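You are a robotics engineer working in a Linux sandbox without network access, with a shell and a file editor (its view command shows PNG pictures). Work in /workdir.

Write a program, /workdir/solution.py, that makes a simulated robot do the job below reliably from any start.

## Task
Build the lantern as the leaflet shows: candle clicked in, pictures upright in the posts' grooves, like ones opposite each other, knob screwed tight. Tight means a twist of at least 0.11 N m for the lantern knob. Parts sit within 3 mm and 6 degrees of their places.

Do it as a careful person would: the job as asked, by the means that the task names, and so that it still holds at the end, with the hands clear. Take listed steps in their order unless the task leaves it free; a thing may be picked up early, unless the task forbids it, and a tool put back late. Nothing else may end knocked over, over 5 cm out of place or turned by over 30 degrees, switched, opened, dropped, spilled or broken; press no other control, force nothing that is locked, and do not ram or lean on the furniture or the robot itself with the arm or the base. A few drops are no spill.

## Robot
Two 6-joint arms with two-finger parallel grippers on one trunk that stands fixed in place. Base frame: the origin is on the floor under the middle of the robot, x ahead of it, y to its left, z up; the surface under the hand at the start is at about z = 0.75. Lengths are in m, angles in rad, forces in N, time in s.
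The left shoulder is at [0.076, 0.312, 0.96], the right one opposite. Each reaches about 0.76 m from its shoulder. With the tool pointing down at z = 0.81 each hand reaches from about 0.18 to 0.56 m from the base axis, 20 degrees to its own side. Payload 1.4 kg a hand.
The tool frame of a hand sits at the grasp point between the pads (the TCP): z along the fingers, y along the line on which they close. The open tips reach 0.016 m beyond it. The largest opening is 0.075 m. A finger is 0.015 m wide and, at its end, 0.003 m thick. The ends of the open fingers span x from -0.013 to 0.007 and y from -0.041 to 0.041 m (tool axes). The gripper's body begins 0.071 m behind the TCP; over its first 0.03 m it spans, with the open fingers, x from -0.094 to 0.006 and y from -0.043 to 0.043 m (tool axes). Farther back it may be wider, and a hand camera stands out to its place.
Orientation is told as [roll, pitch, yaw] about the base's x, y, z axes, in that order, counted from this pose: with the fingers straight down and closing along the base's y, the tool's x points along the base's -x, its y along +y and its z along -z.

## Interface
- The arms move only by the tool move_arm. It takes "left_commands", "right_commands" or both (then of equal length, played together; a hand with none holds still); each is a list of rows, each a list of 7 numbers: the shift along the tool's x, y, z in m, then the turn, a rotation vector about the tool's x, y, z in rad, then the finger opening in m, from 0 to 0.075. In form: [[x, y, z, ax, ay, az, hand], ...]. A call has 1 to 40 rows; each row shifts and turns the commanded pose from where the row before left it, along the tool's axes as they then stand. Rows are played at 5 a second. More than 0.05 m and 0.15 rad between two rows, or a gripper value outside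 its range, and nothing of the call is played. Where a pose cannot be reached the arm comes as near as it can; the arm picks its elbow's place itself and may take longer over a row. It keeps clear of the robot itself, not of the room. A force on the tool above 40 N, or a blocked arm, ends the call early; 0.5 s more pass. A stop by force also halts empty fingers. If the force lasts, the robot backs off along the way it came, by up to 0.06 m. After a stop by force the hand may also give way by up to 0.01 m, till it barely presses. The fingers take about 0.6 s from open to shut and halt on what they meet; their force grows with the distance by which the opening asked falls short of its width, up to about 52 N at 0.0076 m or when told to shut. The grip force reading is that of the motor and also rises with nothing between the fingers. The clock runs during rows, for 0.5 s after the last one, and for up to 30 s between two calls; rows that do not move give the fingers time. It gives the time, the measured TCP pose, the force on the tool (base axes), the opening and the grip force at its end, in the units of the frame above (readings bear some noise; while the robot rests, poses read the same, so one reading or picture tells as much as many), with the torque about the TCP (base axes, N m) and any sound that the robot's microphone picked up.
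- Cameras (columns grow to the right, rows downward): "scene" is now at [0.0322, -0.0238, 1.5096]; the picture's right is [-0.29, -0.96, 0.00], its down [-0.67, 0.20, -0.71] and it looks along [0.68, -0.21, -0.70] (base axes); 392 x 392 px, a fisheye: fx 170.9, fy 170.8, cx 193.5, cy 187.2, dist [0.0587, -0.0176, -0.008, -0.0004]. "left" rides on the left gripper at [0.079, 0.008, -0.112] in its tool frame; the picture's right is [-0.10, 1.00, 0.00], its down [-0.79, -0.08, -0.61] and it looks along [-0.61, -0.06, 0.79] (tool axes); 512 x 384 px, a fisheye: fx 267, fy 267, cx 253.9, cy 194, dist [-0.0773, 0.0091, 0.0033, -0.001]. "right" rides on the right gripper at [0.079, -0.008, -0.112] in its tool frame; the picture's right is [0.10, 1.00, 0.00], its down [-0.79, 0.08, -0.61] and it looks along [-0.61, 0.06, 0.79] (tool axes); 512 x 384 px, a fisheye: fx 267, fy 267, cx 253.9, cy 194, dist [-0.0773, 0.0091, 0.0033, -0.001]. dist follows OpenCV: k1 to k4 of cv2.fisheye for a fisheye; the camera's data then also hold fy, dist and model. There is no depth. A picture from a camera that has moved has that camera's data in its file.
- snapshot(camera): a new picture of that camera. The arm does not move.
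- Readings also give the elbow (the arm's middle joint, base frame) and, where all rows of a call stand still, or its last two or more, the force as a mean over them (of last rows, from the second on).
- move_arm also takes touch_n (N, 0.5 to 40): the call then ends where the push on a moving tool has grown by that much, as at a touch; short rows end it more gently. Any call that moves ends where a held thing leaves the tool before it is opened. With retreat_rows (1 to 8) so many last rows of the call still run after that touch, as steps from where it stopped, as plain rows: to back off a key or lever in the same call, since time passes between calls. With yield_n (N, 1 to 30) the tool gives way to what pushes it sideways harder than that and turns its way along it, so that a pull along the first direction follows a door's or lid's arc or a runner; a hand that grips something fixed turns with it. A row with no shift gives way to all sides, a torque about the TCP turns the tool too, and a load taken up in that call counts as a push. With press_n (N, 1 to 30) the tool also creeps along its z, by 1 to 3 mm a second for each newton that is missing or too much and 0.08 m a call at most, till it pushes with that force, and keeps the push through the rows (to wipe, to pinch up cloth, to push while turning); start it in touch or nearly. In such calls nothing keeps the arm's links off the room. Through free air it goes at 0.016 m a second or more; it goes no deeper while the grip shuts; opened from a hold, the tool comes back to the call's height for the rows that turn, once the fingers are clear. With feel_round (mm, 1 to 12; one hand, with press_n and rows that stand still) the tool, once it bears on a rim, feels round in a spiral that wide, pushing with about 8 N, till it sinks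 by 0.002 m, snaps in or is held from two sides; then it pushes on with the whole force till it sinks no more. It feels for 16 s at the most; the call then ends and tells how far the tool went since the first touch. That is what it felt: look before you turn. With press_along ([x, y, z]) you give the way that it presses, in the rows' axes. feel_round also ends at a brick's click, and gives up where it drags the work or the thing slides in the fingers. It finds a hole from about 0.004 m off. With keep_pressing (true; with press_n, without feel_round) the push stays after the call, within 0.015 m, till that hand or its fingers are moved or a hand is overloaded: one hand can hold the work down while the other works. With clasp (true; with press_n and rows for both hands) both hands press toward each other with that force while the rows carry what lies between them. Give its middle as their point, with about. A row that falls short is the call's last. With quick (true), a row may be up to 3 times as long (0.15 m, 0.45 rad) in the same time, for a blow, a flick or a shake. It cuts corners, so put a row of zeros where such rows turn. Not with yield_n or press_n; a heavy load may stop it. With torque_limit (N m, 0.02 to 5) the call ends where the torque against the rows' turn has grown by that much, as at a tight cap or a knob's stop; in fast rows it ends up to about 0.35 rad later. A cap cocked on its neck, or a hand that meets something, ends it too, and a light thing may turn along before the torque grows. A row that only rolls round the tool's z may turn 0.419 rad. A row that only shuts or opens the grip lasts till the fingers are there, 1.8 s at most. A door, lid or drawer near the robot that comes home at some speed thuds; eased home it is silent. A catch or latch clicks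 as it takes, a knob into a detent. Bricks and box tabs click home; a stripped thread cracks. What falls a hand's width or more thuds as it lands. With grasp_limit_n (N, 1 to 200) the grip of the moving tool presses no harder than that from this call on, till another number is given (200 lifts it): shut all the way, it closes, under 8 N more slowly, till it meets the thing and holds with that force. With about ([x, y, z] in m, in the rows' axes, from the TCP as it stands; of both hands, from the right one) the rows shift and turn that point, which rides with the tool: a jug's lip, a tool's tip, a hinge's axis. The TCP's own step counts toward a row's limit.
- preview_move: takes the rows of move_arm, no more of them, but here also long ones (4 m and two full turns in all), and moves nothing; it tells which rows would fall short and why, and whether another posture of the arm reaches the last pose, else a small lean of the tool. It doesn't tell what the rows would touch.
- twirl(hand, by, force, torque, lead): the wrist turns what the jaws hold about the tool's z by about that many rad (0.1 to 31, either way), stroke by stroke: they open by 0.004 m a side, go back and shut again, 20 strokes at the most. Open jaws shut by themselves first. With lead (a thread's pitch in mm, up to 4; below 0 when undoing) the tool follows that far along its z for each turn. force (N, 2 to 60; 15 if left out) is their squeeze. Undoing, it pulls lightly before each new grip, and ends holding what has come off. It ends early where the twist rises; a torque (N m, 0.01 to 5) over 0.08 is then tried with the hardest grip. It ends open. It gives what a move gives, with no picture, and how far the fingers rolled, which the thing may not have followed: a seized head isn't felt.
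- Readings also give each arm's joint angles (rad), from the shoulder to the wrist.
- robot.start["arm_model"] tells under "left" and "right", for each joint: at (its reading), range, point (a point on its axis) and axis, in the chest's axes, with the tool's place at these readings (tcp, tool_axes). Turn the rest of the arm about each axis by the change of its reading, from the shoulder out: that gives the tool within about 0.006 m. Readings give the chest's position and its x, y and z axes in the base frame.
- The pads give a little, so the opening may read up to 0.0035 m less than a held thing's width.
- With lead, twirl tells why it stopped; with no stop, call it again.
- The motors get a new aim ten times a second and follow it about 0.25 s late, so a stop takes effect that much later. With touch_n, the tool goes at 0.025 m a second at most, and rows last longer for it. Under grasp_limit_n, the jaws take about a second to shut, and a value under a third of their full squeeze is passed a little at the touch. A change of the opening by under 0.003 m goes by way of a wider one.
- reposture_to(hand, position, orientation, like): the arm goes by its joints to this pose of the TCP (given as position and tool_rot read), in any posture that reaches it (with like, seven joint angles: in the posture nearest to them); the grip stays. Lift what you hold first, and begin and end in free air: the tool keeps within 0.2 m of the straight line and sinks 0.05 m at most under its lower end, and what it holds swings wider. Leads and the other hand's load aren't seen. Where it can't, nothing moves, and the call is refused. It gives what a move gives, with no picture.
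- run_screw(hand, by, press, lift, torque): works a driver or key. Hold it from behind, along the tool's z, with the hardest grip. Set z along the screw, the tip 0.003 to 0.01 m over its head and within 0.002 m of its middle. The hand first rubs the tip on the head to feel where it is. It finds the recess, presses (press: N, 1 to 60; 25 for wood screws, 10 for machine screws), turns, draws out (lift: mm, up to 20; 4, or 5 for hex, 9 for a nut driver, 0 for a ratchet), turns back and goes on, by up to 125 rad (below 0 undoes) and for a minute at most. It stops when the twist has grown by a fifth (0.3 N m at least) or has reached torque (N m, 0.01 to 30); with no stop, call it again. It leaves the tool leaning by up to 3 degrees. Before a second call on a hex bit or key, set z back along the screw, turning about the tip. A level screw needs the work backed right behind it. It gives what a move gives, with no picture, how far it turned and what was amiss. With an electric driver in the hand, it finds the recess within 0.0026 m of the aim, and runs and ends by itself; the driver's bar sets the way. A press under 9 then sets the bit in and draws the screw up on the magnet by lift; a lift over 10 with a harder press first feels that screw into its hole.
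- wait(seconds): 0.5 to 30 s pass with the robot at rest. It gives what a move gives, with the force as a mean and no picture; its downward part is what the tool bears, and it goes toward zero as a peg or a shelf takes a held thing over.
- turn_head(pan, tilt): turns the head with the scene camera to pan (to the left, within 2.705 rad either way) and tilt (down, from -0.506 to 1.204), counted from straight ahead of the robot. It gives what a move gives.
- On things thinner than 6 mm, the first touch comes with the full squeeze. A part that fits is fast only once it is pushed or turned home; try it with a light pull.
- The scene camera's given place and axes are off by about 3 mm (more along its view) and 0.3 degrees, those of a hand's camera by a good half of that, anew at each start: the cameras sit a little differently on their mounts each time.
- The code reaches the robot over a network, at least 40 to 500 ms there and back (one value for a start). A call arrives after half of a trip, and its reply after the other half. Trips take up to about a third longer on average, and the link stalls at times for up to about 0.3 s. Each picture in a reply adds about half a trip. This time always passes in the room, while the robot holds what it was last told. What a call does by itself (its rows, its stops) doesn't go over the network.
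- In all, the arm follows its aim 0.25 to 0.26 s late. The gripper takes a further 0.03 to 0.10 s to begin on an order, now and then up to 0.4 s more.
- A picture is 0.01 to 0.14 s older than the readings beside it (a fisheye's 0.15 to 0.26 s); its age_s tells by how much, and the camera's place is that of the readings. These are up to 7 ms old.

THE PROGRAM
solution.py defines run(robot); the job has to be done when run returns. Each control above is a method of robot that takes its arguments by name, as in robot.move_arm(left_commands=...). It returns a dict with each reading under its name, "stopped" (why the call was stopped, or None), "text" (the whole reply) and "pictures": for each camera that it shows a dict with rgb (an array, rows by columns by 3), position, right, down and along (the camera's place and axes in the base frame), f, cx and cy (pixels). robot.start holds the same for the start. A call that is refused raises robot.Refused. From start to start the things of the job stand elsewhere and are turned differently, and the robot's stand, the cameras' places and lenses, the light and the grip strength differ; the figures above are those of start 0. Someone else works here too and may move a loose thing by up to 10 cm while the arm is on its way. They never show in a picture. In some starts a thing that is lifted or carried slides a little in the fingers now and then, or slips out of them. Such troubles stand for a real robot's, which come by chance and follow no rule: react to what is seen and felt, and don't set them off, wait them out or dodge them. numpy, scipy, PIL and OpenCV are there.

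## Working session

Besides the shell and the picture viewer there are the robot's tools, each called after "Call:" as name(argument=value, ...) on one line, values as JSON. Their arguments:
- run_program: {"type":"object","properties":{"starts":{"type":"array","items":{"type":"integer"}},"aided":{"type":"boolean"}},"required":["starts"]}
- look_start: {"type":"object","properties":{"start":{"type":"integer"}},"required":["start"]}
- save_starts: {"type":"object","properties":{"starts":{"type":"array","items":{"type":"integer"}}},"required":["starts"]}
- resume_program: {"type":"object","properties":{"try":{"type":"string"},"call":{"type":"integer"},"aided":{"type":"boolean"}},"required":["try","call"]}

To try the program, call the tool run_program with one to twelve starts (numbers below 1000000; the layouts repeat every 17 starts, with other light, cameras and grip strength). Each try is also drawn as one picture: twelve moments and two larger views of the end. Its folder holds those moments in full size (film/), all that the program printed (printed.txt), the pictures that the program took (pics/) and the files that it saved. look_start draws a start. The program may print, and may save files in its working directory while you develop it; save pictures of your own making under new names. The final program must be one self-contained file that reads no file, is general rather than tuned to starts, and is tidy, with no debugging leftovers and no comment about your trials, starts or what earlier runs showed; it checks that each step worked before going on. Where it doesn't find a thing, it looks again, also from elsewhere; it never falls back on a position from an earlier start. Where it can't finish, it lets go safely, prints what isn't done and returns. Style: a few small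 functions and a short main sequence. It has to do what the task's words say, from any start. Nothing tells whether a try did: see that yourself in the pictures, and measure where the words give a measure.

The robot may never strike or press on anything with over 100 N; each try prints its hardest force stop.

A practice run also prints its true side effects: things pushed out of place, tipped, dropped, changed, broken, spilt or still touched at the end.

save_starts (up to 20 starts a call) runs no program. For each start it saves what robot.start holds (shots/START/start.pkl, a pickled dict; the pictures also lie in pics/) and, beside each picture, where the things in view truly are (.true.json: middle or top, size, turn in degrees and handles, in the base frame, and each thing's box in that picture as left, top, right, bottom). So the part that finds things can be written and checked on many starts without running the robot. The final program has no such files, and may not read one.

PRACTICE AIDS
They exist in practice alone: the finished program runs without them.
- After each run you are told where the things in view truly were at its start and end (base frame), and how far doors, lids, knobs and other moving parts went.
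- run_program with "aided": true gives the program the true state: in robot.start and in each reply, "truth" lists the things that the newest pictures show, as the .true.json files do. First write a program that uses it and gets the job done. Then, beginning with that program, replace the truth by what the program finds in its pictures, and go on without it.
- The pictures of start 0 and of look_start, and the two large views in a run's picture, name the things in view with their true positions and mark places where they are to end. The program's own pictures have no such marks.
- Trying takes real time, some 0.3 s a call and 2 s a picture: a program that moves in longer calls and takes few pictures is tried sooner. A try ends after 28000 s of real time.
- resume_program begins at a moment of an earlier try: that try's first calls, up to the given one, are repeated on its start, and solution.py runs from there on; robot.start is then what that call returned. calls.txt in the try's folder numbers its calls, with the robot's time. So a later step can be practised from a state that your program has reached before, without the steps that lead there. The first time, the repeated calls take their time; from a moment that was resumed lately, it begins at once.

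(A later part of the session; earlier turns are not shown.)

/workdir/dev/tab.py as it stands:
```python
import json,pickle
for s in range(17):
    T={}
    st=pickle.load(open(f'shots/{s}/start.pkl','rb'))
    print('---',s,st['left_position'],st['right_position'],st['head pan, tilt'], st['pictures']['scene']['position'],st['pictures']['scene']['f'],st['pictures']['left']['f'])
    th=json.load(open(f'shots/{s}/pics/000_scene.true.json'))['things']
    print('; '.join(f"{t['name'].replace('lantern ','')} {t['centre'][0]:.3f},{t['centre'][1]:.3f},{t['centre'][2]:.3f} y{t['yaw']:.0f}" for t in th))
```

Call:
run_program(starts=[1], aided=true)

```text
start 1: the program ran to its end; ended at 47 s after 43 calls; force stops 0; side effects: none; picture: runs/003_start1/film.png
truly, at the start (base frame, m): lantern base middle [0.355, -0.03, 0.765], turned 79.0 degrees; lantern post middle [0.308, 0.148, 0.819], turned -91.0 degrees; lantern post middle [0.36, 0.147, 0.819], turned 89.0 degrees; lantern post middle [0.412, 0.146, 0.819], turned -1.0 degrees; lantern post middle [0.464, 0.145, 0.819], turned 179.0 degrees; blossom panel middle [0.308, 0.273, 0.806], turned -91.0 degrees; fish panel middle [0.36, 0.272, 0.806], turned -91.0 degrees; blossom panel middle [0.464, 0.27, 0.806], turned -91.0 degrees; fish panel middle [0.412, 0.271, 0.806], turned -91.0 degrees; top frame middle [0.318, -0.254, 0.798], turned -167.0 degrees; large roof middle [0.474, -0.22, 0.772], turned -90.0 degrees; small roof middle [0.474, -0.37, 0.769], turned -90.0 degrees; plastic candle middle [0.231, 0.179, 0.776], turned -180.0 degrees; lantern knob middle [0.262, -0.362, 0.773], turned -116.0 degrees; lantern parts rack middle [0.409, 0.231, 0.76], turned -91.0 degrees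; lantern parts tray middle [0.4, -0.28, 0.755], turned -90.0 degrees
truly, at the end (base frame, m): lantern base middle [0.355, -0.03, 0.765], turned 79.0 degrees; lantern post middle [0.308, 0.148, 0.819], turned -91.0 degrees; lantern post middle [0.36, 0.147, 0.819], turned 89.0 degrees; lantern post middle [0.412, 0.146, 0.819], turned -1.0 degrees; lantern post middle [0.464, 0.145, 0.819], turned 179.0 degrees; blossom panel middle [0.308, 0.273, 0.806], turned -91.0 degrees; fish panel middle [0.36, 0.272, 0.806], turned -91.0 degrees; blossom panel middle [0.464, 0.27, 0.806], turned -91.0 degrees; fish panel middle [0.412, 0.271, 0.806], turned -91.0 degrees; top frame middle [0.318, -0.254, 0.798], turned -167.0 degrees; large roof middle [0.474, -0.22, 0.772], turned -90.0 degrees; small roof middle [0.474, -0.37, 0.769], turned -90.0 degrees; plastic candle middle [0.231, 0.179, 0.776], turned -180.0 degrees; lantern knob middle [0.262, -0.362, 0.773], turned -116.0 degrees; lantern parts rack middle [0.409, 0.231, 0.76], turned -91.0 degrees; blue plug middle [0.364, -0.503, 0.756], turned 90.0 degrees
d [ 0.4  -0.03  0.92] err mm [-71.8 -55.8  22.5] rot err deg [ -1.1418   2.6937 -10.1655] F [3.9, 2.9, 0.1] None []
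right t 15.0 cmd [ 0.355 -0.03   0.83 ] err mm [-77.  -50.8  26.2] rot err deg [ -1.5987   3.2597 -10.5451] F [3.2, 2.0, -0.4] None []
right t 17.1 cmd [ 0.4  -0.03  0.83] err mm [-78.4 -56.9  29.1] rot err deg [ -0.2968   1.0675 -11.1208] F [-5.9, -1.7, -0.1] None []
right t 19.2 cmd [ 0.355 -0.03   0.92 ] err mm [-75.7 -47.1  30.1] rot err deg [  0.1571   3.6153 -10.419 ] F [2.8, 2.1, 1.4] None []
right t 21.4 cmd [ 0.32  -0.254  0.9  ] err mm [-116.1  -35.1   37.3] rot err deg [  0.4136   2.9578 -11.5168] F [2.8, 0.4, 1.5] None []
right t 23.5 cmd [ 0.474 -0.22   0.88 ] err mm [-114.1  -66.9   27.4] rot err deg [  0.4967   2.1426 -11.1195] F [-5.4, 0.6, -1.4] None []
right t 25.2 cmd [ 0.474 -0.22   0.82 ] err mm [-115.   -67.5   31. ] rot err deg [  0.4978   2.1424 -11.1768] F [-0.5, -0.1, 2.0] None []
right t 27.3 cmd [ 0.474 -0.37   0.82 ] err mm [-145.9  -63.4   29.2] rot err deg [  0.3421   2.2151 -11.6891] F [-4.0, 1.4, 0.4] None []
right t 29.2 cmd [ 0.474 -0.37   0.92 ] err mm [-141.4  -63.9   21. ] rot err deg [  0.5964   3.0548 -11.5214] F [-0.1, -0.5, -1.2] None []
right t 31.4 cmd [ 0.262 -0.37   0.92 ] err mm [-131.2  -23.5   38.3] rot err deg [  0.0551   1.7246 -11.2847] F [1.4, -0.3, 0.8] None []
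right t 32.7 cmd [ 0.262 -0.362  0.81 ] err mm [-140.2  -23.6   69.7] rot err deg [  0.6529   2.6473 -10.779 ] F [-1.6, -0.6, 0.7] None []
right t 34.4 cmd [ 0.262 -0.37   0.98 ] err mm [-127.9  -26.5   21.3] rot err deg [ -0.595    0.9815 -11.2814] F [-0.3, 2.2, -2.0] None []
left t 35.8 cmd [0.308 0.148 0.96 ] err mm [ 0.8 -0.7 -1.3] rot err deg [-0.1665  1.204  -0.5138] F [3.8, -2.0, 1.0] None []
left t 37.5 cmd [0.308 0.148 0.91 ] err mm [ 1.8 -1.3  6.2] rot err deg [-0.9181 -0.3979 -0.4043] F [0.0, 0.0, 1.4] None []
left t 39.6 cmd [0.308 0.273 0.91 ] err mm [ 1.6 -2.  -2.6] rot err deg [-0.1199  0.9734  0.6312] F [3.8, -0.5, 0.5] None []
left t 41.3 cmd [0.26  0.273 0.88 ] err mm [1.5 0.9 0.1] rot err deg [-0.1733  0.9738  0.1733] F [2.4, 1.9, -0.3] None []
left t 43.2 cmd [0.231 0.179 0.92 ] err mm [-2.1  1.5 -3.6] rot err deg [ 0.005   1.4324 -0.401 ] F [-0.3, -0.2, -2.8] None []
left t 45.1 cmd [0.231 0.179 0.84 ] err mm [ 2.  -1.4  4.9] rot err deg [-0.8024 -0.1126 -0.2873] F [0.6, 0.2, 1.4] None []
left t 46.9 cmd [0.231 0.179 0.95 ] err mm [-2.5  1.9 -4.4] rot err deg [-0.1692  1.089  -0.2848] F [1.0, 0.5, -1.9] None []
```

```bash
cd /workdir; ls runs/003_start1 runs/003_start1/pics; head -c 9000 runs/003_start1/printed.txt | cut -c1-600; cat runs/003_start1/calls.txt | cut -c1-200 | head -20
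```

```text
runs/003_start1:
calls.txt
film
film.png
log.pkl
pics
printed.txt
solution.py

runs/003_start1/pics:
000_left.json
000_left.png
000_right.json
000_right.png
000_scene.json
000_scene.png
004_right.json
004_right.png
007_right.json
007_right.png
009_right.json
009_right.png
011_right.json
011_right.png
014_right.json
014_right.png
016_right.json
016_right.png
018_right.json
018_right.png
022_right.json
022_right.png
024_right.json
024_right.png
027_right.json
027_right.png
029_right.json
029_right.png
034_right.json
034_right.png
037_left.json
037_left.png
040_left.json
040_left.png
042_left.json
042_left.png
044_left.json
044_left.png
047_left.json
047_left.png
049_left.json
049_left.png
dict_keys(['stopped', 'text', 't', 'left_position', 'left_tool_rot', 'left_wrist_force', 'left_torque', 'left_opening', 'left_grasp_force', 'left_joint angles', 'left_elbow', 'right_position', 'right_tool_rot', 'right_wrist_force', 'right_torque', 'right_opening', 'right_grasp_force', 'right_joint angles', 'right_elbow', 'chest position', 'chest axes', 'head pan, tilt', 'truth', 'pictures', 'arm_model'])
[{'name': 'lantern base', 'centre': [0.355, -0.03, 0.765], 'size': [0.132, 0.132, 0.03], 'yaw': 79.0, 'tilt': 0, 'foot_top_z': [0.75, 0.78]}, {'name': 'lantern post', 'centre': [0.308, 0.148, 0.819], 'size': [0.016, 0.016, 0.123], 'yaw': -91.0, 'tilt': 0, 'foot_top_z': [0.758, 0.881]}, {'name': 'lantern post', 'centre': [0.36, 0.147, 0.819], 'size': [0.016, 0.016, 0.123], 'yaw': 89.0, 'tilt': 0, 'foot_top_z': [0.758, 0.881]}, {'name': 'lantern post', 'centre': [0.412, 0.146, 0.819], 'size': [0.016, 0.016, 0.123], 'yaw': -1.0, 'tilt': 0, 'foot_top_z': [0.758, 0.881]}, {'name': 'lantern post', '
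['Refused', '__class__', '__delattr__', '__dict__', '__dir__', '__doc__', '__eq__', '__firstlineno__', '__format__', '__ge__', '__getattr__', '__getattribute__', '__getstate__', '__gt__', '__hash__', '__init__', '__init_subclass__', '__le__', '__lt__', '__module__', '__ne__', '__new__', '__reduce__', '__reduce_ex__', '__repr__', '__setattr__', '__sizeof__', '__static_attributes__', '__str__', '__subclasshook__', '__weakref__', '_answer', '_n', 'start']
right t 1.8 cmd [ 0.36 -0.25  1.  ] err mm [ 1.5 -0.5  0.9] rot err deg [-0.401  -1.4325 -1.8432] F [-4.3, -1.0, -2.5] None []
t: 1.8
left_position: [0.3418, 0.1957, 0.9707]
left_tool_rot: [-0.009, 0.005, -0.005]
left_wrist_force: [1.0, -0.9, 0.8]
left_torque: [0.0, -0.02, 0.03]
left_opening: 0.0751
left_grasp_force: 0.1
left_joint angles: [0.305, 0.271, 0.0, 1.555, 1.318, 1.56, 0.3]
left_elbow: [0.1441, 0.2726, 1.2158]
right_position: [0.3615, -0.2505, 1.0009]
right_tool_rot: [-0.012, -0.037, -0.016]
right_wrist_force: [-4.3, -1.0, -2.5]
right_torque: [0.03, 0.0, -0.04]
right_opening: 0.0751
right_grasp_force: 0.0
right_joint angles: [0.148, 0.269, 0.0, 1.431, 1.408, 1.588, 0.164]
right_elbow: [0.1489, -0.2886, 1.214]
right joints allow a turn about the tool's z of: [1.92, -2.269]
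chest position: [0.0001, -0.0, 0.96]
chest axes: [[1.0, 0.0, 0.0], [0.0, 1.0, 0.0001], [0.0, -0.0001, 1.0]]
head pan, tilt: [0.063, 1.087]
dict_keys(['stopped', 'text', 't', 'left_position', 'left_tool_rot', 'left_wrist_force', 'left_torque', 'left_opening', 'left_grasp_force', 'left_joint angles', 'left_elbow', 'right_position', 'right_tool_rot', 'right_wrist_force', 'right_torque', 'right_opening', 'right_grasp_force', 'right_joint angles', 'right_elbow', "right joints allow a turn about the tool's z of", 'chest position', 'chest axes', 'head pan, tilt', 'truth', 'pictures'])
right t 3.3 cmd [ 0.36 -0.25  1.  ] err mm [-0.6 -2.5  0.7] rot err deg [-0.5087 -0.6927 -0.6968] F [-4.6, -0.8, -2.0] None []
right t 4.8 cmd [ 0.36 -0.25  1.  ] err mm [-0.5 -2.4  0.7] rot err deg [-0.5087 -0.6927 -0.6968] F [-4.0, -0.8, -2.6] None []
taken
dict_keys(['stopped', 'text', 'taken', 'truth', 'pictures'])
[{'name': 'lantern base', 'centre': [0.355, -0.03, 0.765], 'size': [0.132, 0.132, 0.03], 'yaw': 79.0, 'tilt': 0, 'foot_top_z': [0.75, 0.78]}, {'name': 'lantern post', 'centre': [0.308, 0.148, 0.819], 'size': [0.016, 0.016, 0.123], 'yaw': -91.0, 'tilt': 0, 'foot_top_z': [0.758, 0.881]}, {'name': 'lantern post', 'centre': [0.36, 0.147, 0.819], 'size': [0.016, 0.016, 0.123], 'yaw': 89.0, 'tilt': 0, 'foot_top_z': [0.758, 0.881]}, {'name': 'lantern post', 'centre': [0.412, 0.146, 0.819], 'size': [0.016, 0.016, 0.123], 'yaw': -1.0, 'tilt': 0, 'foot_top_z': [0.758, 0.881]}, {'name': 'lantern post', '
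right t 7.5 cmd [ 0.5  -0.05  1.  ] err mm [-7.3 -2.7  1.4] rot err deg [-0.3407  0.9713  0.6931] F [-5.3, -4.8, -2.3] None []
right t 9.0 cmd [ 0.62 -0.    0.96] err mm [-56.6 -14.5  27.9] rot err deg [2.0944 1.2935 0.3935] F [-4.4, -1.9, -0.9] None []
right t 10.2 cmd [0.62 0.08 0.96] err mm [-61.1 -97.2  11.3] rot err deg [ -0.2177   3.9003 -11.084 ] F [0.2, 1.2, -1.4] None []
right t 12.9 cmd [ 0.4  -0.03  0.92] err mm [-71.8 -55.8  22.5] rot err deg [ -1.1418   2.6937 -10.1655] F [3.9, 2.9, 0.1] None []
right t 15.0 cmd [ 0.355 -0.03   0.83 ] err mm [-77.  -50.8  26.2] rot err deg [ -1.5987   3.2597 -10.5451] F [3.2, 2.0, -0.4] None []
right t 17.1 cmd [ 0.4  -0.03  0.83] err mm [-78.4 -56.9  29.1] rot err deg [ -0.2968   1.0675 -11.1208] F [-5.9, -1.7, -0.1] None []
right t 19.2 cmd [ 0.355 -0.03   0.92 ] err mm [-75.7 -47.1  30.1] rot err deg [  0.1571   3.6153 -10.419 ] F [2.8, 2.1, 1.4] None []
right t 21.4 cmd [ 0.32  -0.254  0.9  ] err mm [-116.1  -35.1   37.3] rot err deg [  0.4136   2.9578 -11.5168] F [2.8, 0.4, 1.5] None []
right t 23.5 cmd [ 0.474 -0.22   0.88 ] err mm [-114.1  -66.9   27.4] rot err deg [  0.4967   2.1426 -11.1195] F [-5.4, 0.6, -1.4] None []
right t 25.2 cmd [ 0.474 -0.22   0.82 ] err mm [-115.   -67.5   31. ] rot err deg [  0.4978   2.1424 -11.1768] F [-0.5, -0.1, 2.0] None []
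right t 27.3 cmd [ 0.474 -0.37   0.82 ] err mm [-145.9  -63.4   29.2] rot err deg [  0.3421   2.2151 -11.6891] F [-4.0, 1.4, 0.4] None []
right t 29.2 cmd [ 0.474 -0.37   0.92 ] err mm [-141.4  -63.9   21. ] rot err deg [  0.5964   3.0548 -11.5214] F [-0.1, -0.5, -1.2] None []
right t 31.4 cmd [ 0.262 -0.37   0.92 ] err mm [-131.2  -23.5   38.3] rot err deg [  0.0551   1.7246 -11.2847] F [1.4, -0.3, 0.8] None []
right t 32.7 cmd [ 0.262 -0.362  0.81 ] err mm [-140.2  -23.6   69.7] rot err deg [  0.652
1 1.8 s move_arm
2 3.3 s move_arm
3 4.8 s move_arm
4 5.0 s snapshot
5 7.5 s move_arm
6 7.7 s snapshot
7 9.0 s move_arm
8 9.2 s snapshot
9 10.2 s move_arm
10 10.4 s snapshot
11 12.9 s move_arm
12 13.1 s snapshot
13 15.0 s move_arm
14 15.2 s snapshot
15 17.1 s move_arm
16 17.3 s snapshot
17 19.2 s move_arm
18 21.4 s move_arm
19 21.6 s snapshot
20 23.5 s move_arm
```

View /workdir/runs/003_start1/film.png

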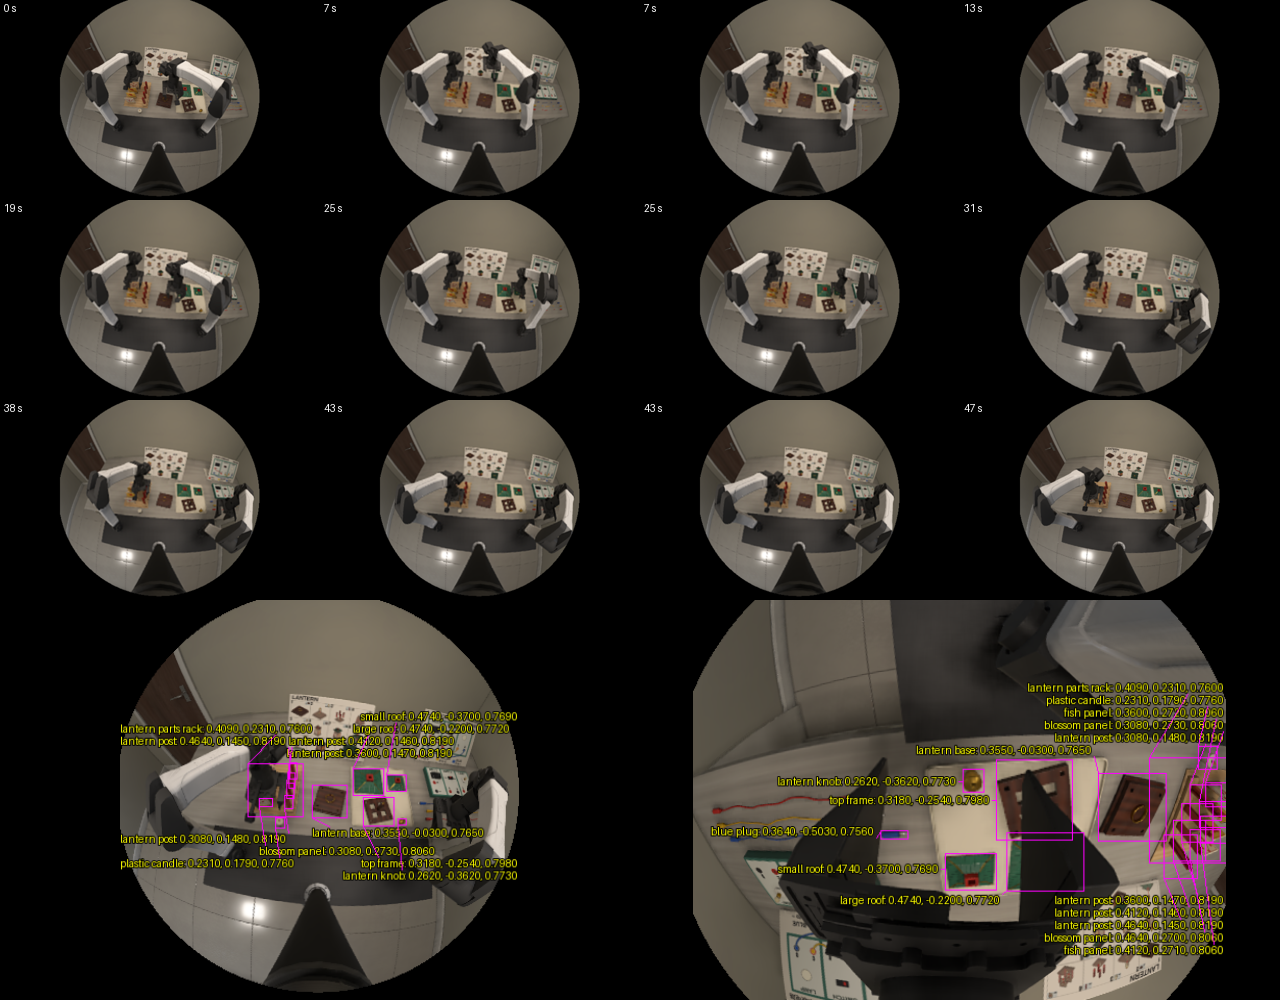

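```bash
cd /workdir; cat > dev/mont.py <<'E'
import sys,cv2,numpy as np
def montage(files,out,cols=3,scale=1,rot=True):
    ims=[]
    for f in files:
        im=cv2.imread(f) if isinstance(f,str) else f
        if rot and im.shape[1]==512: im=im[::-1,::-1].copy()
        if im.shape[:2]==(392,392): im=cv2.copyMakeBorder(im[4:-4],0,0,60,60,0)
        im=cv2.resize(im,None,fx=scale,fy=scale,interpolation=cv2.INTER_CUBIC)
        if isinstance(f,str): cv2.putText(im,f.split('/')[-1][:-4],(3,14),0,0.5,(0,255,255),1)
        ims.append(im)
    while len(ims)%cols: ims.append(np.zeros_like(ims[0]))
    cv2.imwrite(out,np.vstack([np.hstack(ims[i:i+cols]) for i in range(0,len(ims),cols)]))
if __name__=='__main__':
    montage(sys.argv[4:],sys.argv[1],int(sys.argv[2]),float(sys.argv[3]))
E
P=runs/003_start1/pics; python3 dev/mont.py dev/a.png 2 1.8 $P/007_right.png $P/009_right.png $P/011_right.png $P/016_right.png;  python3 dev/mont.py dev/b.png 2 1.6 $P/037_left.png $P/040_left.png $P/042_left.png $P/044_left.png $P/047_left.png $P/049_left.png
```

```text
(no output)
```

View /workdir/dev/a.png

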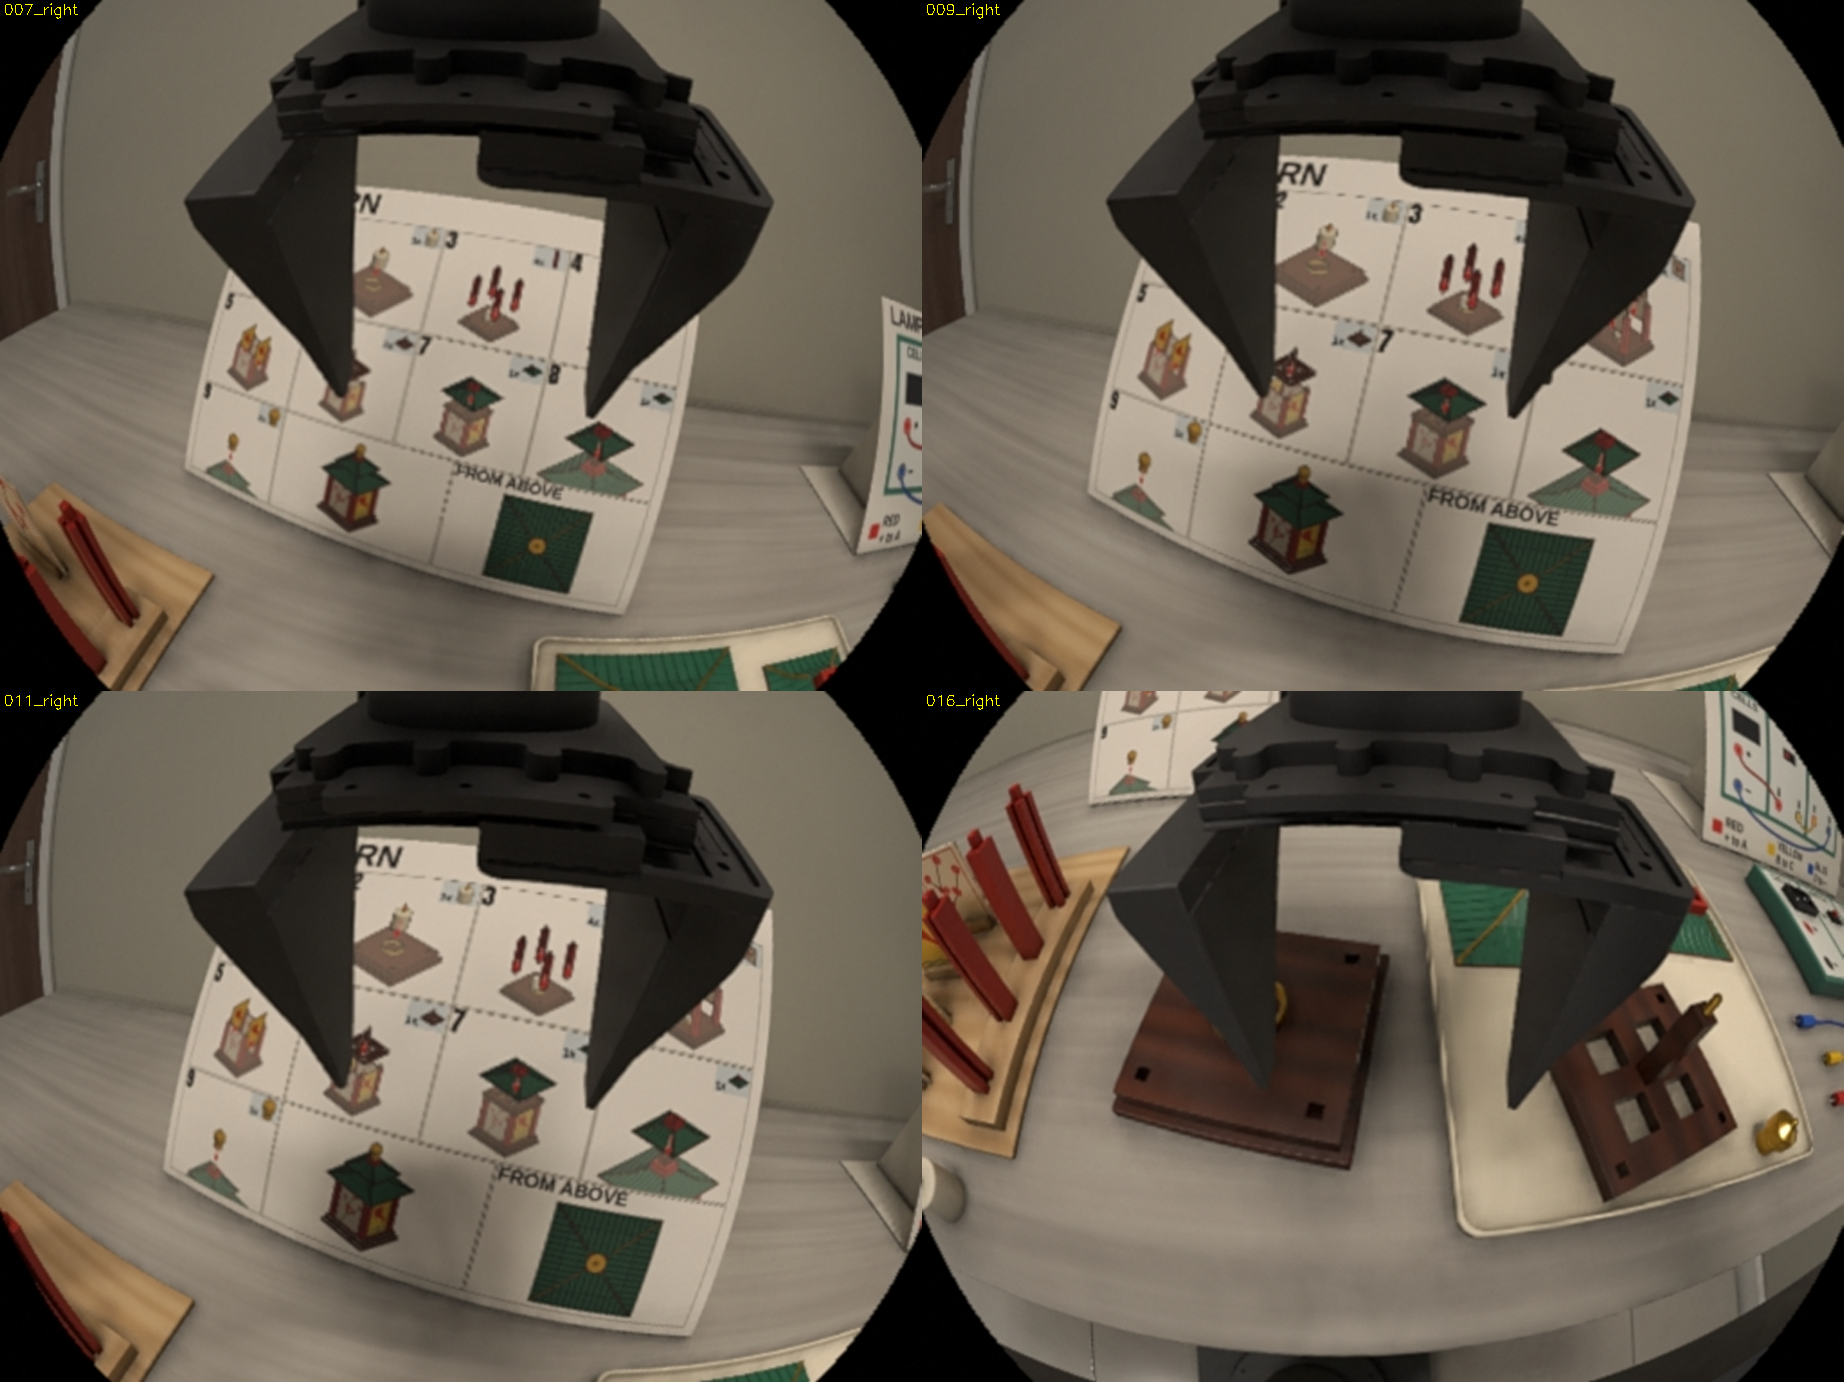

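View /workdir/dev/b.png

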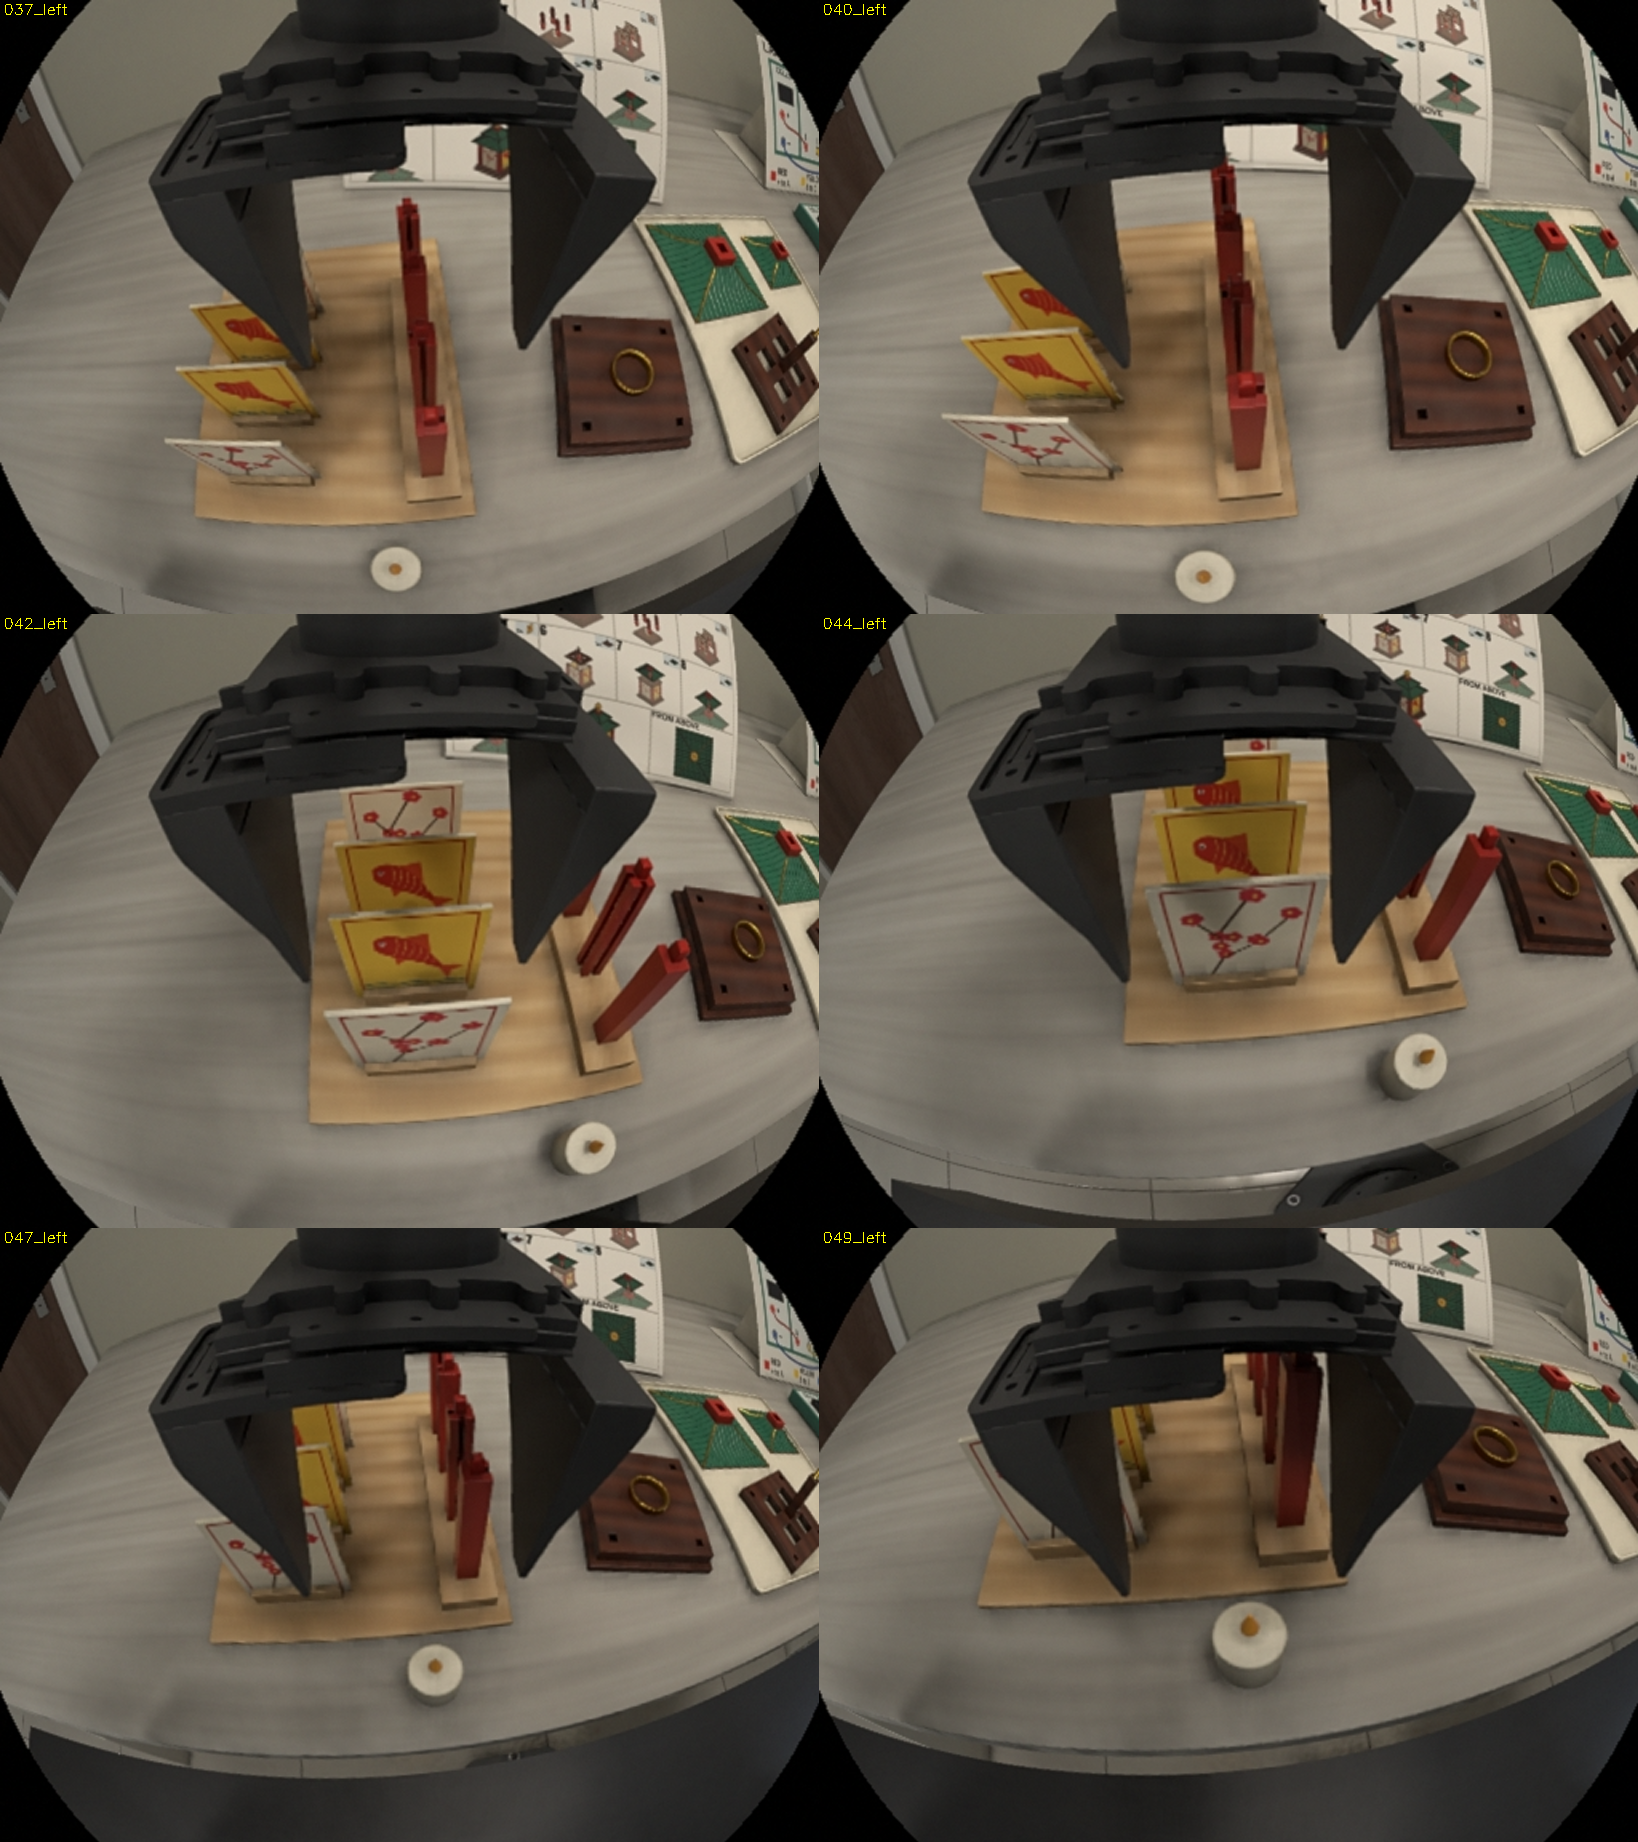

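```bash
cd /workdir; cat > dev/k0.py <<'E'
import pickle,numpy as np
from scipy.spatial.transform import Rotation as Rot
np.set_printoptions(precision=4,suppress=True,linewidth=200)
def hom(R,p):
    T=np.eye(4);T[:3,:3]=R;T[:3,3]=p;return T
def chain(m,q):
    T=np.eye(4);out=[]
    for a,p,q0,qq in zip(np.array(m['axis']),np.array(m['point']),m['at'],q):
        out.append((T[:3,:3]@p+T[:3,3],T[:3,:3]@a))
        if np.linalg.norm(a)>0:
            R=Rot.from_rotvec(a/np.linalg.norm(a)*(qq-q0)).as_matrix(); T=T@hom(R,p-R@p)
    return T@hom(np.array(m['tool_axes']).T,m['tcp']),out
for s in (0,1,5):
  st=pickle.load(open(f'shots/{s}/start.pkl','rb'))
  for h in('left','right'):
    T,o=chain(st['arm_model'][h],[0,0,0,np.pi/2,np.pi/2,np.pi/2,0])
    print(s,h);print(np.array([np.r_[p,a] for p,a in o]));print(T[:3])
E
python3 dev/k0.py | head -48
```

```text
0 left
[[ 0.06    0.3    -0.0409  0.      0.     -1.    ]
 [ 0.08    0.3     0.     -0.0001  1.      0.    ]
 [ 0.08    0.3     0.      0.      0.      0.    ]
 [ 0.08    0.3     0.264  -0.0001  1.      0.    ]
 [ 0.325   0.3     0.324  -0.0001  1.      0.    ]
 [ 0.3646  0.3     0.25    1.      0.0001 -0.    ]
 [ 0.325   0.3     0.2147  0.0001  0.      1.    ]]
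[[-1.     -0.0001 -0.0001  0.281 ]
 [-0.0001  1.     -0.      0.2999]
 [ 0.     -0.0001 -1.      0.0837]]
0 right
[[ 0.06   -0.3    -0.0409  0.      0.      1.    ]
 [ 0.0799 -0.3     0.     -0.0001  1.      0.    ]
 [ 0.0799 -0.3     0.      0.      0.      0.    ]
 [ 0.08   -0.2999  0.264  -0.0001  1.     -0.    ]
 [ 0.325  -0.3     0.324  -0.0001  1.     -0.    ]
 [ 0.3645 -0.3     0.2501 -1.     -0.0001 -0.0002]
 [ 0.3249 -0.3     0.2147  0.0001  0.     -1.    ]]
[[-1.     -0.0001  0.0001  0.2811]
 [-0.0001  1.      0.     -0.3   ]
 [-0.0001 -0.     -1.      0.0837]]
1 left
[[ 0.06    0.3    -0.0409  0.      0.     -1.    ]
 [ 0.08    0.3     0.      0.0001  1.      0.    ]
 [ 0.08    0.3     0.      0.      0.      0.    ]
 [ 0.08    0.3     0.264   0.0001  1.     -0.    ]
 [ 0.3249  0.3     0.324   0.0001  1.     -0.    ]
 [ 0.3645  0.3     0.2499  1.     -0.0001 -0.0001]
 [ 0.325   0.3     0.2147  0.0001  0.      1.    ]]
[[-1.     -0.     -0.0001  0.281 ]
 [-0.0001  1.     -0.      0.3   ]
 [ 0.     -0.     -1.      0.0837]]
1 right
[[ 0.06   -0.3    -0.0409  0.      0.      1.    ]
 [ 0.08   -0.3     0.      0.      1.      0.    ]
 [ 0.08   -0.3     0.      0.      0.      0.    ]
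 [ 0.0801 -0.3     0.264   0.      1.     -0.    ]
 [ 0.325  -0.3     0.324   0.      1.     -0.    ]
 [ 0.3645 -0.3     0.25   -1.      0.      0.0001]
 [ 0.325  -0.3     0.2147 -0.0001  0.     -1.    ]]
[[-1.      0.     -0.0001  0.281 ]
 [ 0.0001  1.      0.     -0.3001]
 [ 0.0001  0.     -1.      0.0837]]
5 left
[[ 0.06    0.3    -0.0409  0.      0.     -1.    ]
 [ 0.08    0.3     0.     -0.0001  1.      0.    ]
 [ 0.08    0.3     0.      0.      0.      0.    ]
```

```bash
cd /workdir; cat > dev/kin.py <<'E'
import numpy as np
from scipy.spatial.transform import Rotation as Rot
DOWN=np.diag([-1.,1,-1])
def rx(a): c,s=np.cos(a),np.sin(a); return np.array([[1,0,0],[0,c,-s],[0,s,c]])
def ry(a): c,s=np.cos(a),np.sin(a); return np.array([[c,0,s],[0,1,0],[-s,0,c]])
def rz(a): c,s=np.cos(a),np.sin(a); return np.array([[c,-s,0],[s,c,0],[0,0,1]])
SIDE={'left':1,'right':-1}
LO=np.array([-2.58,-1.535,0.035,-1.535,0.035,-2.059]);HI=np.array([3.02,2.059,3.054,1.535,3.106,2.059])
def ik(h,p,R):
    s=SIDE[h]
    W=p-0.1663*R[:,2]-0.044*R[:,0]-[0.06,0.3*s,0.96]
    az=np.arctan2(W[1],W[0]); r=np.hypot(W[0],W[1])-0.02
    Q=rz(-az)@R; z=Q[:,2]
    pitch=np.arctan2(z[0],-z[2]); out=np.arcsin(np.clip(z[1],-1,1))
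    u=r-0.074*np.sin(pitch); v=W[2]+0.074*np.cos(pitch)
    d=np.hypot(u,v); a,b=0.264,np.hypot(0.245,0.06)
    c=(d*d-a*a-b*b)/(2*a*b)
    if abs(c)>1: return None
    e=np.arccos(c)
    q2=np.arctan2(u,v)-np.arctan2(b*np.sin(e),a+b*np.cos(e))
    q3=e+np.arctan2(0.06,0.245)
    q4=np.pi-pitch-q2-q3
    M=(ry(-pitch)@rx(out)).T@Q@DOWN
    roll=np.arctan2(M[1,0],M[0,0])
    return np.array([-s*az,q2,q3,q4,np.pi/2+s*out,s*roll])
def margin(h,p,R):
    q=ik(h,np.array(p,float),R)
    if q is None: return -1
    return min((q-LO).min(),(HI-q).min(),q[2]-0.24-0.25)
def tool(yaw,tilt): return rz(yaw)@ry(-tilt)@DOWN
if __name__=='__main__':
    import pickle
    np.set_printoptions(precision=3,suppress=True,linewidth=200)
    for r in pickle.load(open('shots/0/start.pkl','rb')),pickle.load(open('shots/2/start.pkl','rb')):
        for h in SIDE:
            print(ik(h,np.array(r[h+'_position']),Rot.from_euler('xyz',r[h+'_tool_rot']).as_matrix()@DOWN),r[h+'_joint angles'])
    print('max radial distance from arm axis, radial tool; rows z, cols tilt')
    tl=[0,15,30,45,60,75,90]; print('     ',tl)
    for z in (0.78,0.80,0.84,0.87,0.90,0.93,0.96,0.98,1.0,1.03):
        row=[]
        for t in tl:
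            ok=[r for r in np.arange(0.1,0.8,0.005) if margin('left',[0.06+r,0.3,z],tool(0,np.radians(t)))>0.03]
            row.append(f'{min(ok):.2f}-{max(ok):.2f}' if ok else '   -     ')
        print(z,row)
    for yw in (45,70,90,110):
      print('yaw',yw)
      for z in (0.845,0.87,0.90,0.97):
        row=[]
        for t in tl:
            ok=[r for r in np.arange(0.1,0.8,0.005) if margin('left',[0.06+r,0.3,z],tool(np.radians(yw),np.radians(t)))>0.03]
            row.append(f'{min(ok):.2f}-{max(ok):.2f}' if ok else '   -     ')
        print(z,row)
E
python3 dev/kin.py
```

```text
[-0.675  0.082  1.791  1.266  1.58  -0.663] [-0.675, 0.084, 0.0, 1.789, 1.267, 1.58, -0.663]
[0.578 0.327 1.479 1.334 1.574 0.562] [0.578, 0.326, 0.0, 1.478, 1.335, 1.574, 0.564]
[-0.333  0.121  1.744  1.289  1.58  -0.324] [-0.333, 0.12, 0.0, 1.744, 1.288, 1.581, -0.323]
[0.148 0.074 1.541 1.524 1.564 0.145] [0.148, 0.075, 0.0, 1.541, 1.524, 1.564, 0.147]
max radial distance from arm axis, radial tool; rows z, cols tilt
      [0, 15, 30, 45, 60, 75, 90]
0.78 ['0.10-0.48', '0.11-0.55', '0.18-0.61', '0.25-0.67', '0.30-0.72', '0.45-0.75', '0.58-0.75']
0.8 ['0.10-0.48', '0.10-0.54', '0.17-0.61', '0.25-0.67', '0.30-0.72', '0.43-0.75', '0.57-0.76']
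0.84 ['0.10-0.47', '0.10-0.54', '0.10-0.60', '0.21-0.66', '0.30-0.72', '0.37-0.75', '0.55-0.77']
0.87 ['0.10-0.46', '0.10-0.53', '0.10-0.59', '0.13-0.66', '0.27-0.71', '0.34-0.75', '0.52-0.77']
0.9 ['0.10-0.45', '0.10-0.52', '0.10-0.58', '0.12-0.65', '0.19-0.71', '0.33-0.75', '0.48-0.77']
0.93 ['0.10-0.43', '0.10-0.50', '0.10-0.57', '0.10-0.64', '0.17-0.70', '0.30-0.75', '0.41-0.77']
0.96 ['0.10-0.40', '0.10-0.49', '0.10-0.56', '0.10-0.63', '0.16-0.69', '0.22-0.74', '0.35-0.77']
0.98 ['0.10-0.38', '0.10-0.48', '0.10-0.55', '0.10-0.62', '0.14-0.69', '0.21-0.74', '0.33-0.77']
1.0 ['0.11-0.34', '0.10-0.46', '0.10-0.54', '0.10-0.61', '0.13-0.68', '0.20-0.73', '0.30-0.76']
1.03 ['   -     ', '0.11-0.43', '0.10-0.52', '0.10-0.59', '0.13-0.66', '0.18-0.72', '0.23-0.76']
yaw 45
0.845 ['0.10-0.48', '0.10-0.53', '0.10-0.57', '0.10-0.62', '0.14-0.66', '0.19-0.69', '0.48-0.71']
0.87 ['0.10-0.48', '0.10-0.52', '0.10-0.57', '0.10-0.61', '0.14-0.66', '0.19-0.69', '0.45-0.71']
0.9 ['0.10-0.46', '0.10-0.51', '0.10-0.56', '0.10-0.61', '0.14-0.65', '0.19-0.69', '0.41-0.71']
0.97 ['0.10-0.40', '0.10-0.48', '0.10-0.53', '0.13-0.58', '0.16-0.63', '0.19-0.68', '0.26-0.71']
yaw 70
0.845 ['0.10-0.50', '0.10-0.52', '0.10-0.54', '0.13-0.56', '0.22-0.57', '0.33-0.59', '0.60-0.64']
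0.87 ['0.10-0.49', '0.10-0.51', '0.10-0.53', '0.13-0.55', '0.22-0.57', '0.33-0.58', '0.60-0.64']
0.9 ['0.10-0.48', '0.10-0.50', '0.10-0.52', '0.13-0.54', '0.22-0.56', '0.33-0.58', '0.60-0.64']
0.97 ['0.10-0.42', '0.10-0.45', '0.12-0.49', '0.16-0.51', '0.22-0.53', '0.33-0.56', '0.60-0.64']
yaw 90
0.845 ['0.10-0.51', '0.10-0.51', '0.11-0.51', '0.25-0.49', '   -     ', '   -     ', '   -     ']
0.87 ['0.10-0.51', '0.10-0.51', '0.11-0.50', '0.25-0.48', '   -     ', '   -     ', '   -     ']
0.9 ['0.10-0.49', '0.10-0.49', '0.11-0.48', '0.25-0.46', '   -     ', '   -     ', '   -     ']
0.97 ['0.10-0.43', '0.12-0.43', '0.16-0.41', '0.26-0.33', '   -     ', '   -     ', '   -     ']
yaw 110
0.845 ['0.10-0.53', '0.10-0.50', '   -     ', '   -     ', '   -     ', '   -     ', '   -     ']
0.87 ['0.10-0.52', '0.10-0.49', '   -     ', '   -     ', '   -     ', '   -     ', '   -     ']
0.9 ['0.10-0.51', '0.10-0.47', '   -     ', '   -     ', '   -     ', '   -     ', '   -     ']
0.97 ['0.12-0.45', '0.15-0.38', '   -     ', '   -     ', '   -     ', '   -     ', '   -     ']
```

```bash
cd /workdir
sed -n '1,/^def tool/p' dev/kin.py > dev/kin_core.py
cat > dev/lib1.py <<'E'
import pickle, time
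np.set_printoptions(precision=4, suppress=True, linewidth=200)
rad=np.radians
def pose(rep, h): return np.array(rep[h+'_position']), Rot.from_euler('xyz', rep[h+'_tool_rot']).as_matrix() @ DOWN
def rows_between(p0, R0, p1, R1, grip, step=0.04, turn=0.13, nmin=1):
    rv = Rot.from_matrix(R0.T @ R1).as_rotvec()
    n = max(nmin, int(np.ceil(np.linalg.norm(p1-p0)/step)), int(np.ceil(np.linalg.norm(rv)/turn)))
    rows = []
    for i in range(n):
        R = R0 @ Rot.from_rotvec(rv*i/n).as_matrix()
        rows.append([*map(float, R.T @ (p1-p0)/n), *map(float, rv/n), float(grip)])
    return rows
LOG=[]
class Arm:
    def __init__(s, robot, h):
        s.robot, s.h = robot, h
        s.rep = robot.start
        s.p, s.R = pose(s.rep, h); s.grip = 0.075; s.quiet=False
    def resync(s): s.p, s.R = pose(s.rep, s.h)
    def go(s, p, R=None, grip=None, step=0.04, nmin=1, still=1, **kw):
        p = np.array(p, float); R = s.R if R is None else R
        if margin(s.h,p,R)<0.02:
            print('UNREACHABLE', s.h, p, ik(s.h,p,R)); return None
        if grip is not None: s.grip = grip
        rows = rows_between(s.p, s.R, p, R, s.grip, step, nmin=nmin) + [[0,0,0,0,0,0,s.grip]]*still
        s.rep = s.robot.move_arm(**{s.h+'_commands': rows}, **kw)
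        s.p, s.R = p, R
        q, Q = pose(s.rep, s.h)
        LOG.append(dict(kind='move',h=s.h,p=p,R=R,rep=s.rep))
        extra=[l for l in s.rep['text'].split('\n') if not l.startswith(('t:','left_','right_','chest','head','left j','right j'))]
        if not s.quiet or extra: print(s.h, 't', s.rep['t'], 'cmd', p, 'err', ((q-p)*1000).round(1), np.degrees(Rot.from_matrix(Q@R.T).as_rotvec()).round(1), 'F', s.rep[s.h+'_wrist_force'], 'open', s.rep[s.h+'_opening'], s.rep[s.h+'_grasp_force'], extra)
        return s.rep
    def snap(s, cam=None, tag=''):
        r = s.robot.snapshot(camera=cam or s.h)
        LOG.append(dict(kind='snap',h=cam or s.h,rep=s.rep,snap=r,tag=tag,p=s.p,R=s.R))
        return r
    def view(s,p,yaw,tilt,tag='',grip=None):
        if s.go(p,tool(rad(yaw),rad(tilt)),grip=grip,still=2): return s.snap(tag=tag)
def thing(rep, name): return [t for t in rep['truth'] if t['name']==name]
def save(): pickle.dump(LOG, open('log.pkl','wb'))
E
cat > dev/e2.py <<'E'
def run(robot):
    L, R = Arm(robot,'left'), Arm(robot,'right')
    L.go([0.30,0.40,1.0],tool(0,0.2))
    def around(A,c,z,lst,tag,up=0.95):
        first=True
        for yaw,tilt,d in lst:
            p=np.array([c[0]+d*np.cos(rad(yaw)),c[1]+d*np.sin(rad(yaw)),z])
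            if first: A.go([p[0],p[1],up],tool(rad(yaw),rad(tilt))); first=False
            A.view(p,yaw,tilt,tag)
        A.go([A.p[0],A.p[1],up])
    around(R,(0.355,-0.03),0.815,[(0,0,0.0),(0,-15,0.0),(40,0,-0.02),(40,20,-0.04),(-20,30,-0.05)],'base')
    around(R,(0.318,-0.254),0.87,[(0,0,0.02),(50,-15,0.0),(-50,0,-0.02),(0,20,-0.04)],'frame')
    around(R,(0.474,-0.22),0.82,[(0,0,0.0),(80,0,0.0),(80,25,-0.03)],'large')
    around(R,(0.474,-0.37),0.815,[(0,0,0.0),(-60,0,0.0),(-60,30,-0.02)],'small')
    around(R,(0.262,-0.362),0.80,[(0,0,0.03),(0,0,0.0),(0,30,0.0)],'knob')
    R.go([0.30,-0.25,1.0],tool(0,0.2))
    around(L,(0.231,0.179),0.81,[(-60,0,0.02),(-60,30,0.0)],'candle')
    around(L,(0.36,0.147),0.87,[(-90,0,0.045),(-60,0,0.045)],'post')
    L.go([0.36,0.147,0.95],tool(0,0))
    L.view([0.36,0.147,0.905],0,0,'post')
    L.view([0.40,0.147,0.905],0,-20,'post')
    L.go([0.25,0.12,0.95],tool(0,0.5))
    L.view([0.27,0.12,0.84],-20,35,'post')
    L.go([0.25,0.12,0.95],tool(0,0.5))
    L.view([0.42,0.27,0.90],-90,0,'panel')
    L.view([0.40,0.30,0.885],-80,30,'panel')
    L.go([0.33,0.08,1.0],tool(rad(-90),0.3))
    R.view([0.33,-0.05,0.97],90,45,'hand')
    L.go([0.33,0.10,0.95],tool(rad(0),0))
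    R.snap(tag='hand')
    L.go([0.33,0.10,0.95],tool(rad(-90),0),grip=0.016)
    R.snap(tag='hand')
    L.go([0.33,0.10,0.95],tool(rad(45),0),grip=0.0)
    R.snap(tag='hand'); L.snap(tag='closed')
    save()
E
cat dev/kin_core.py dev/lib1.py dev/e2.py > solution.py
```

```text
(no output)
```

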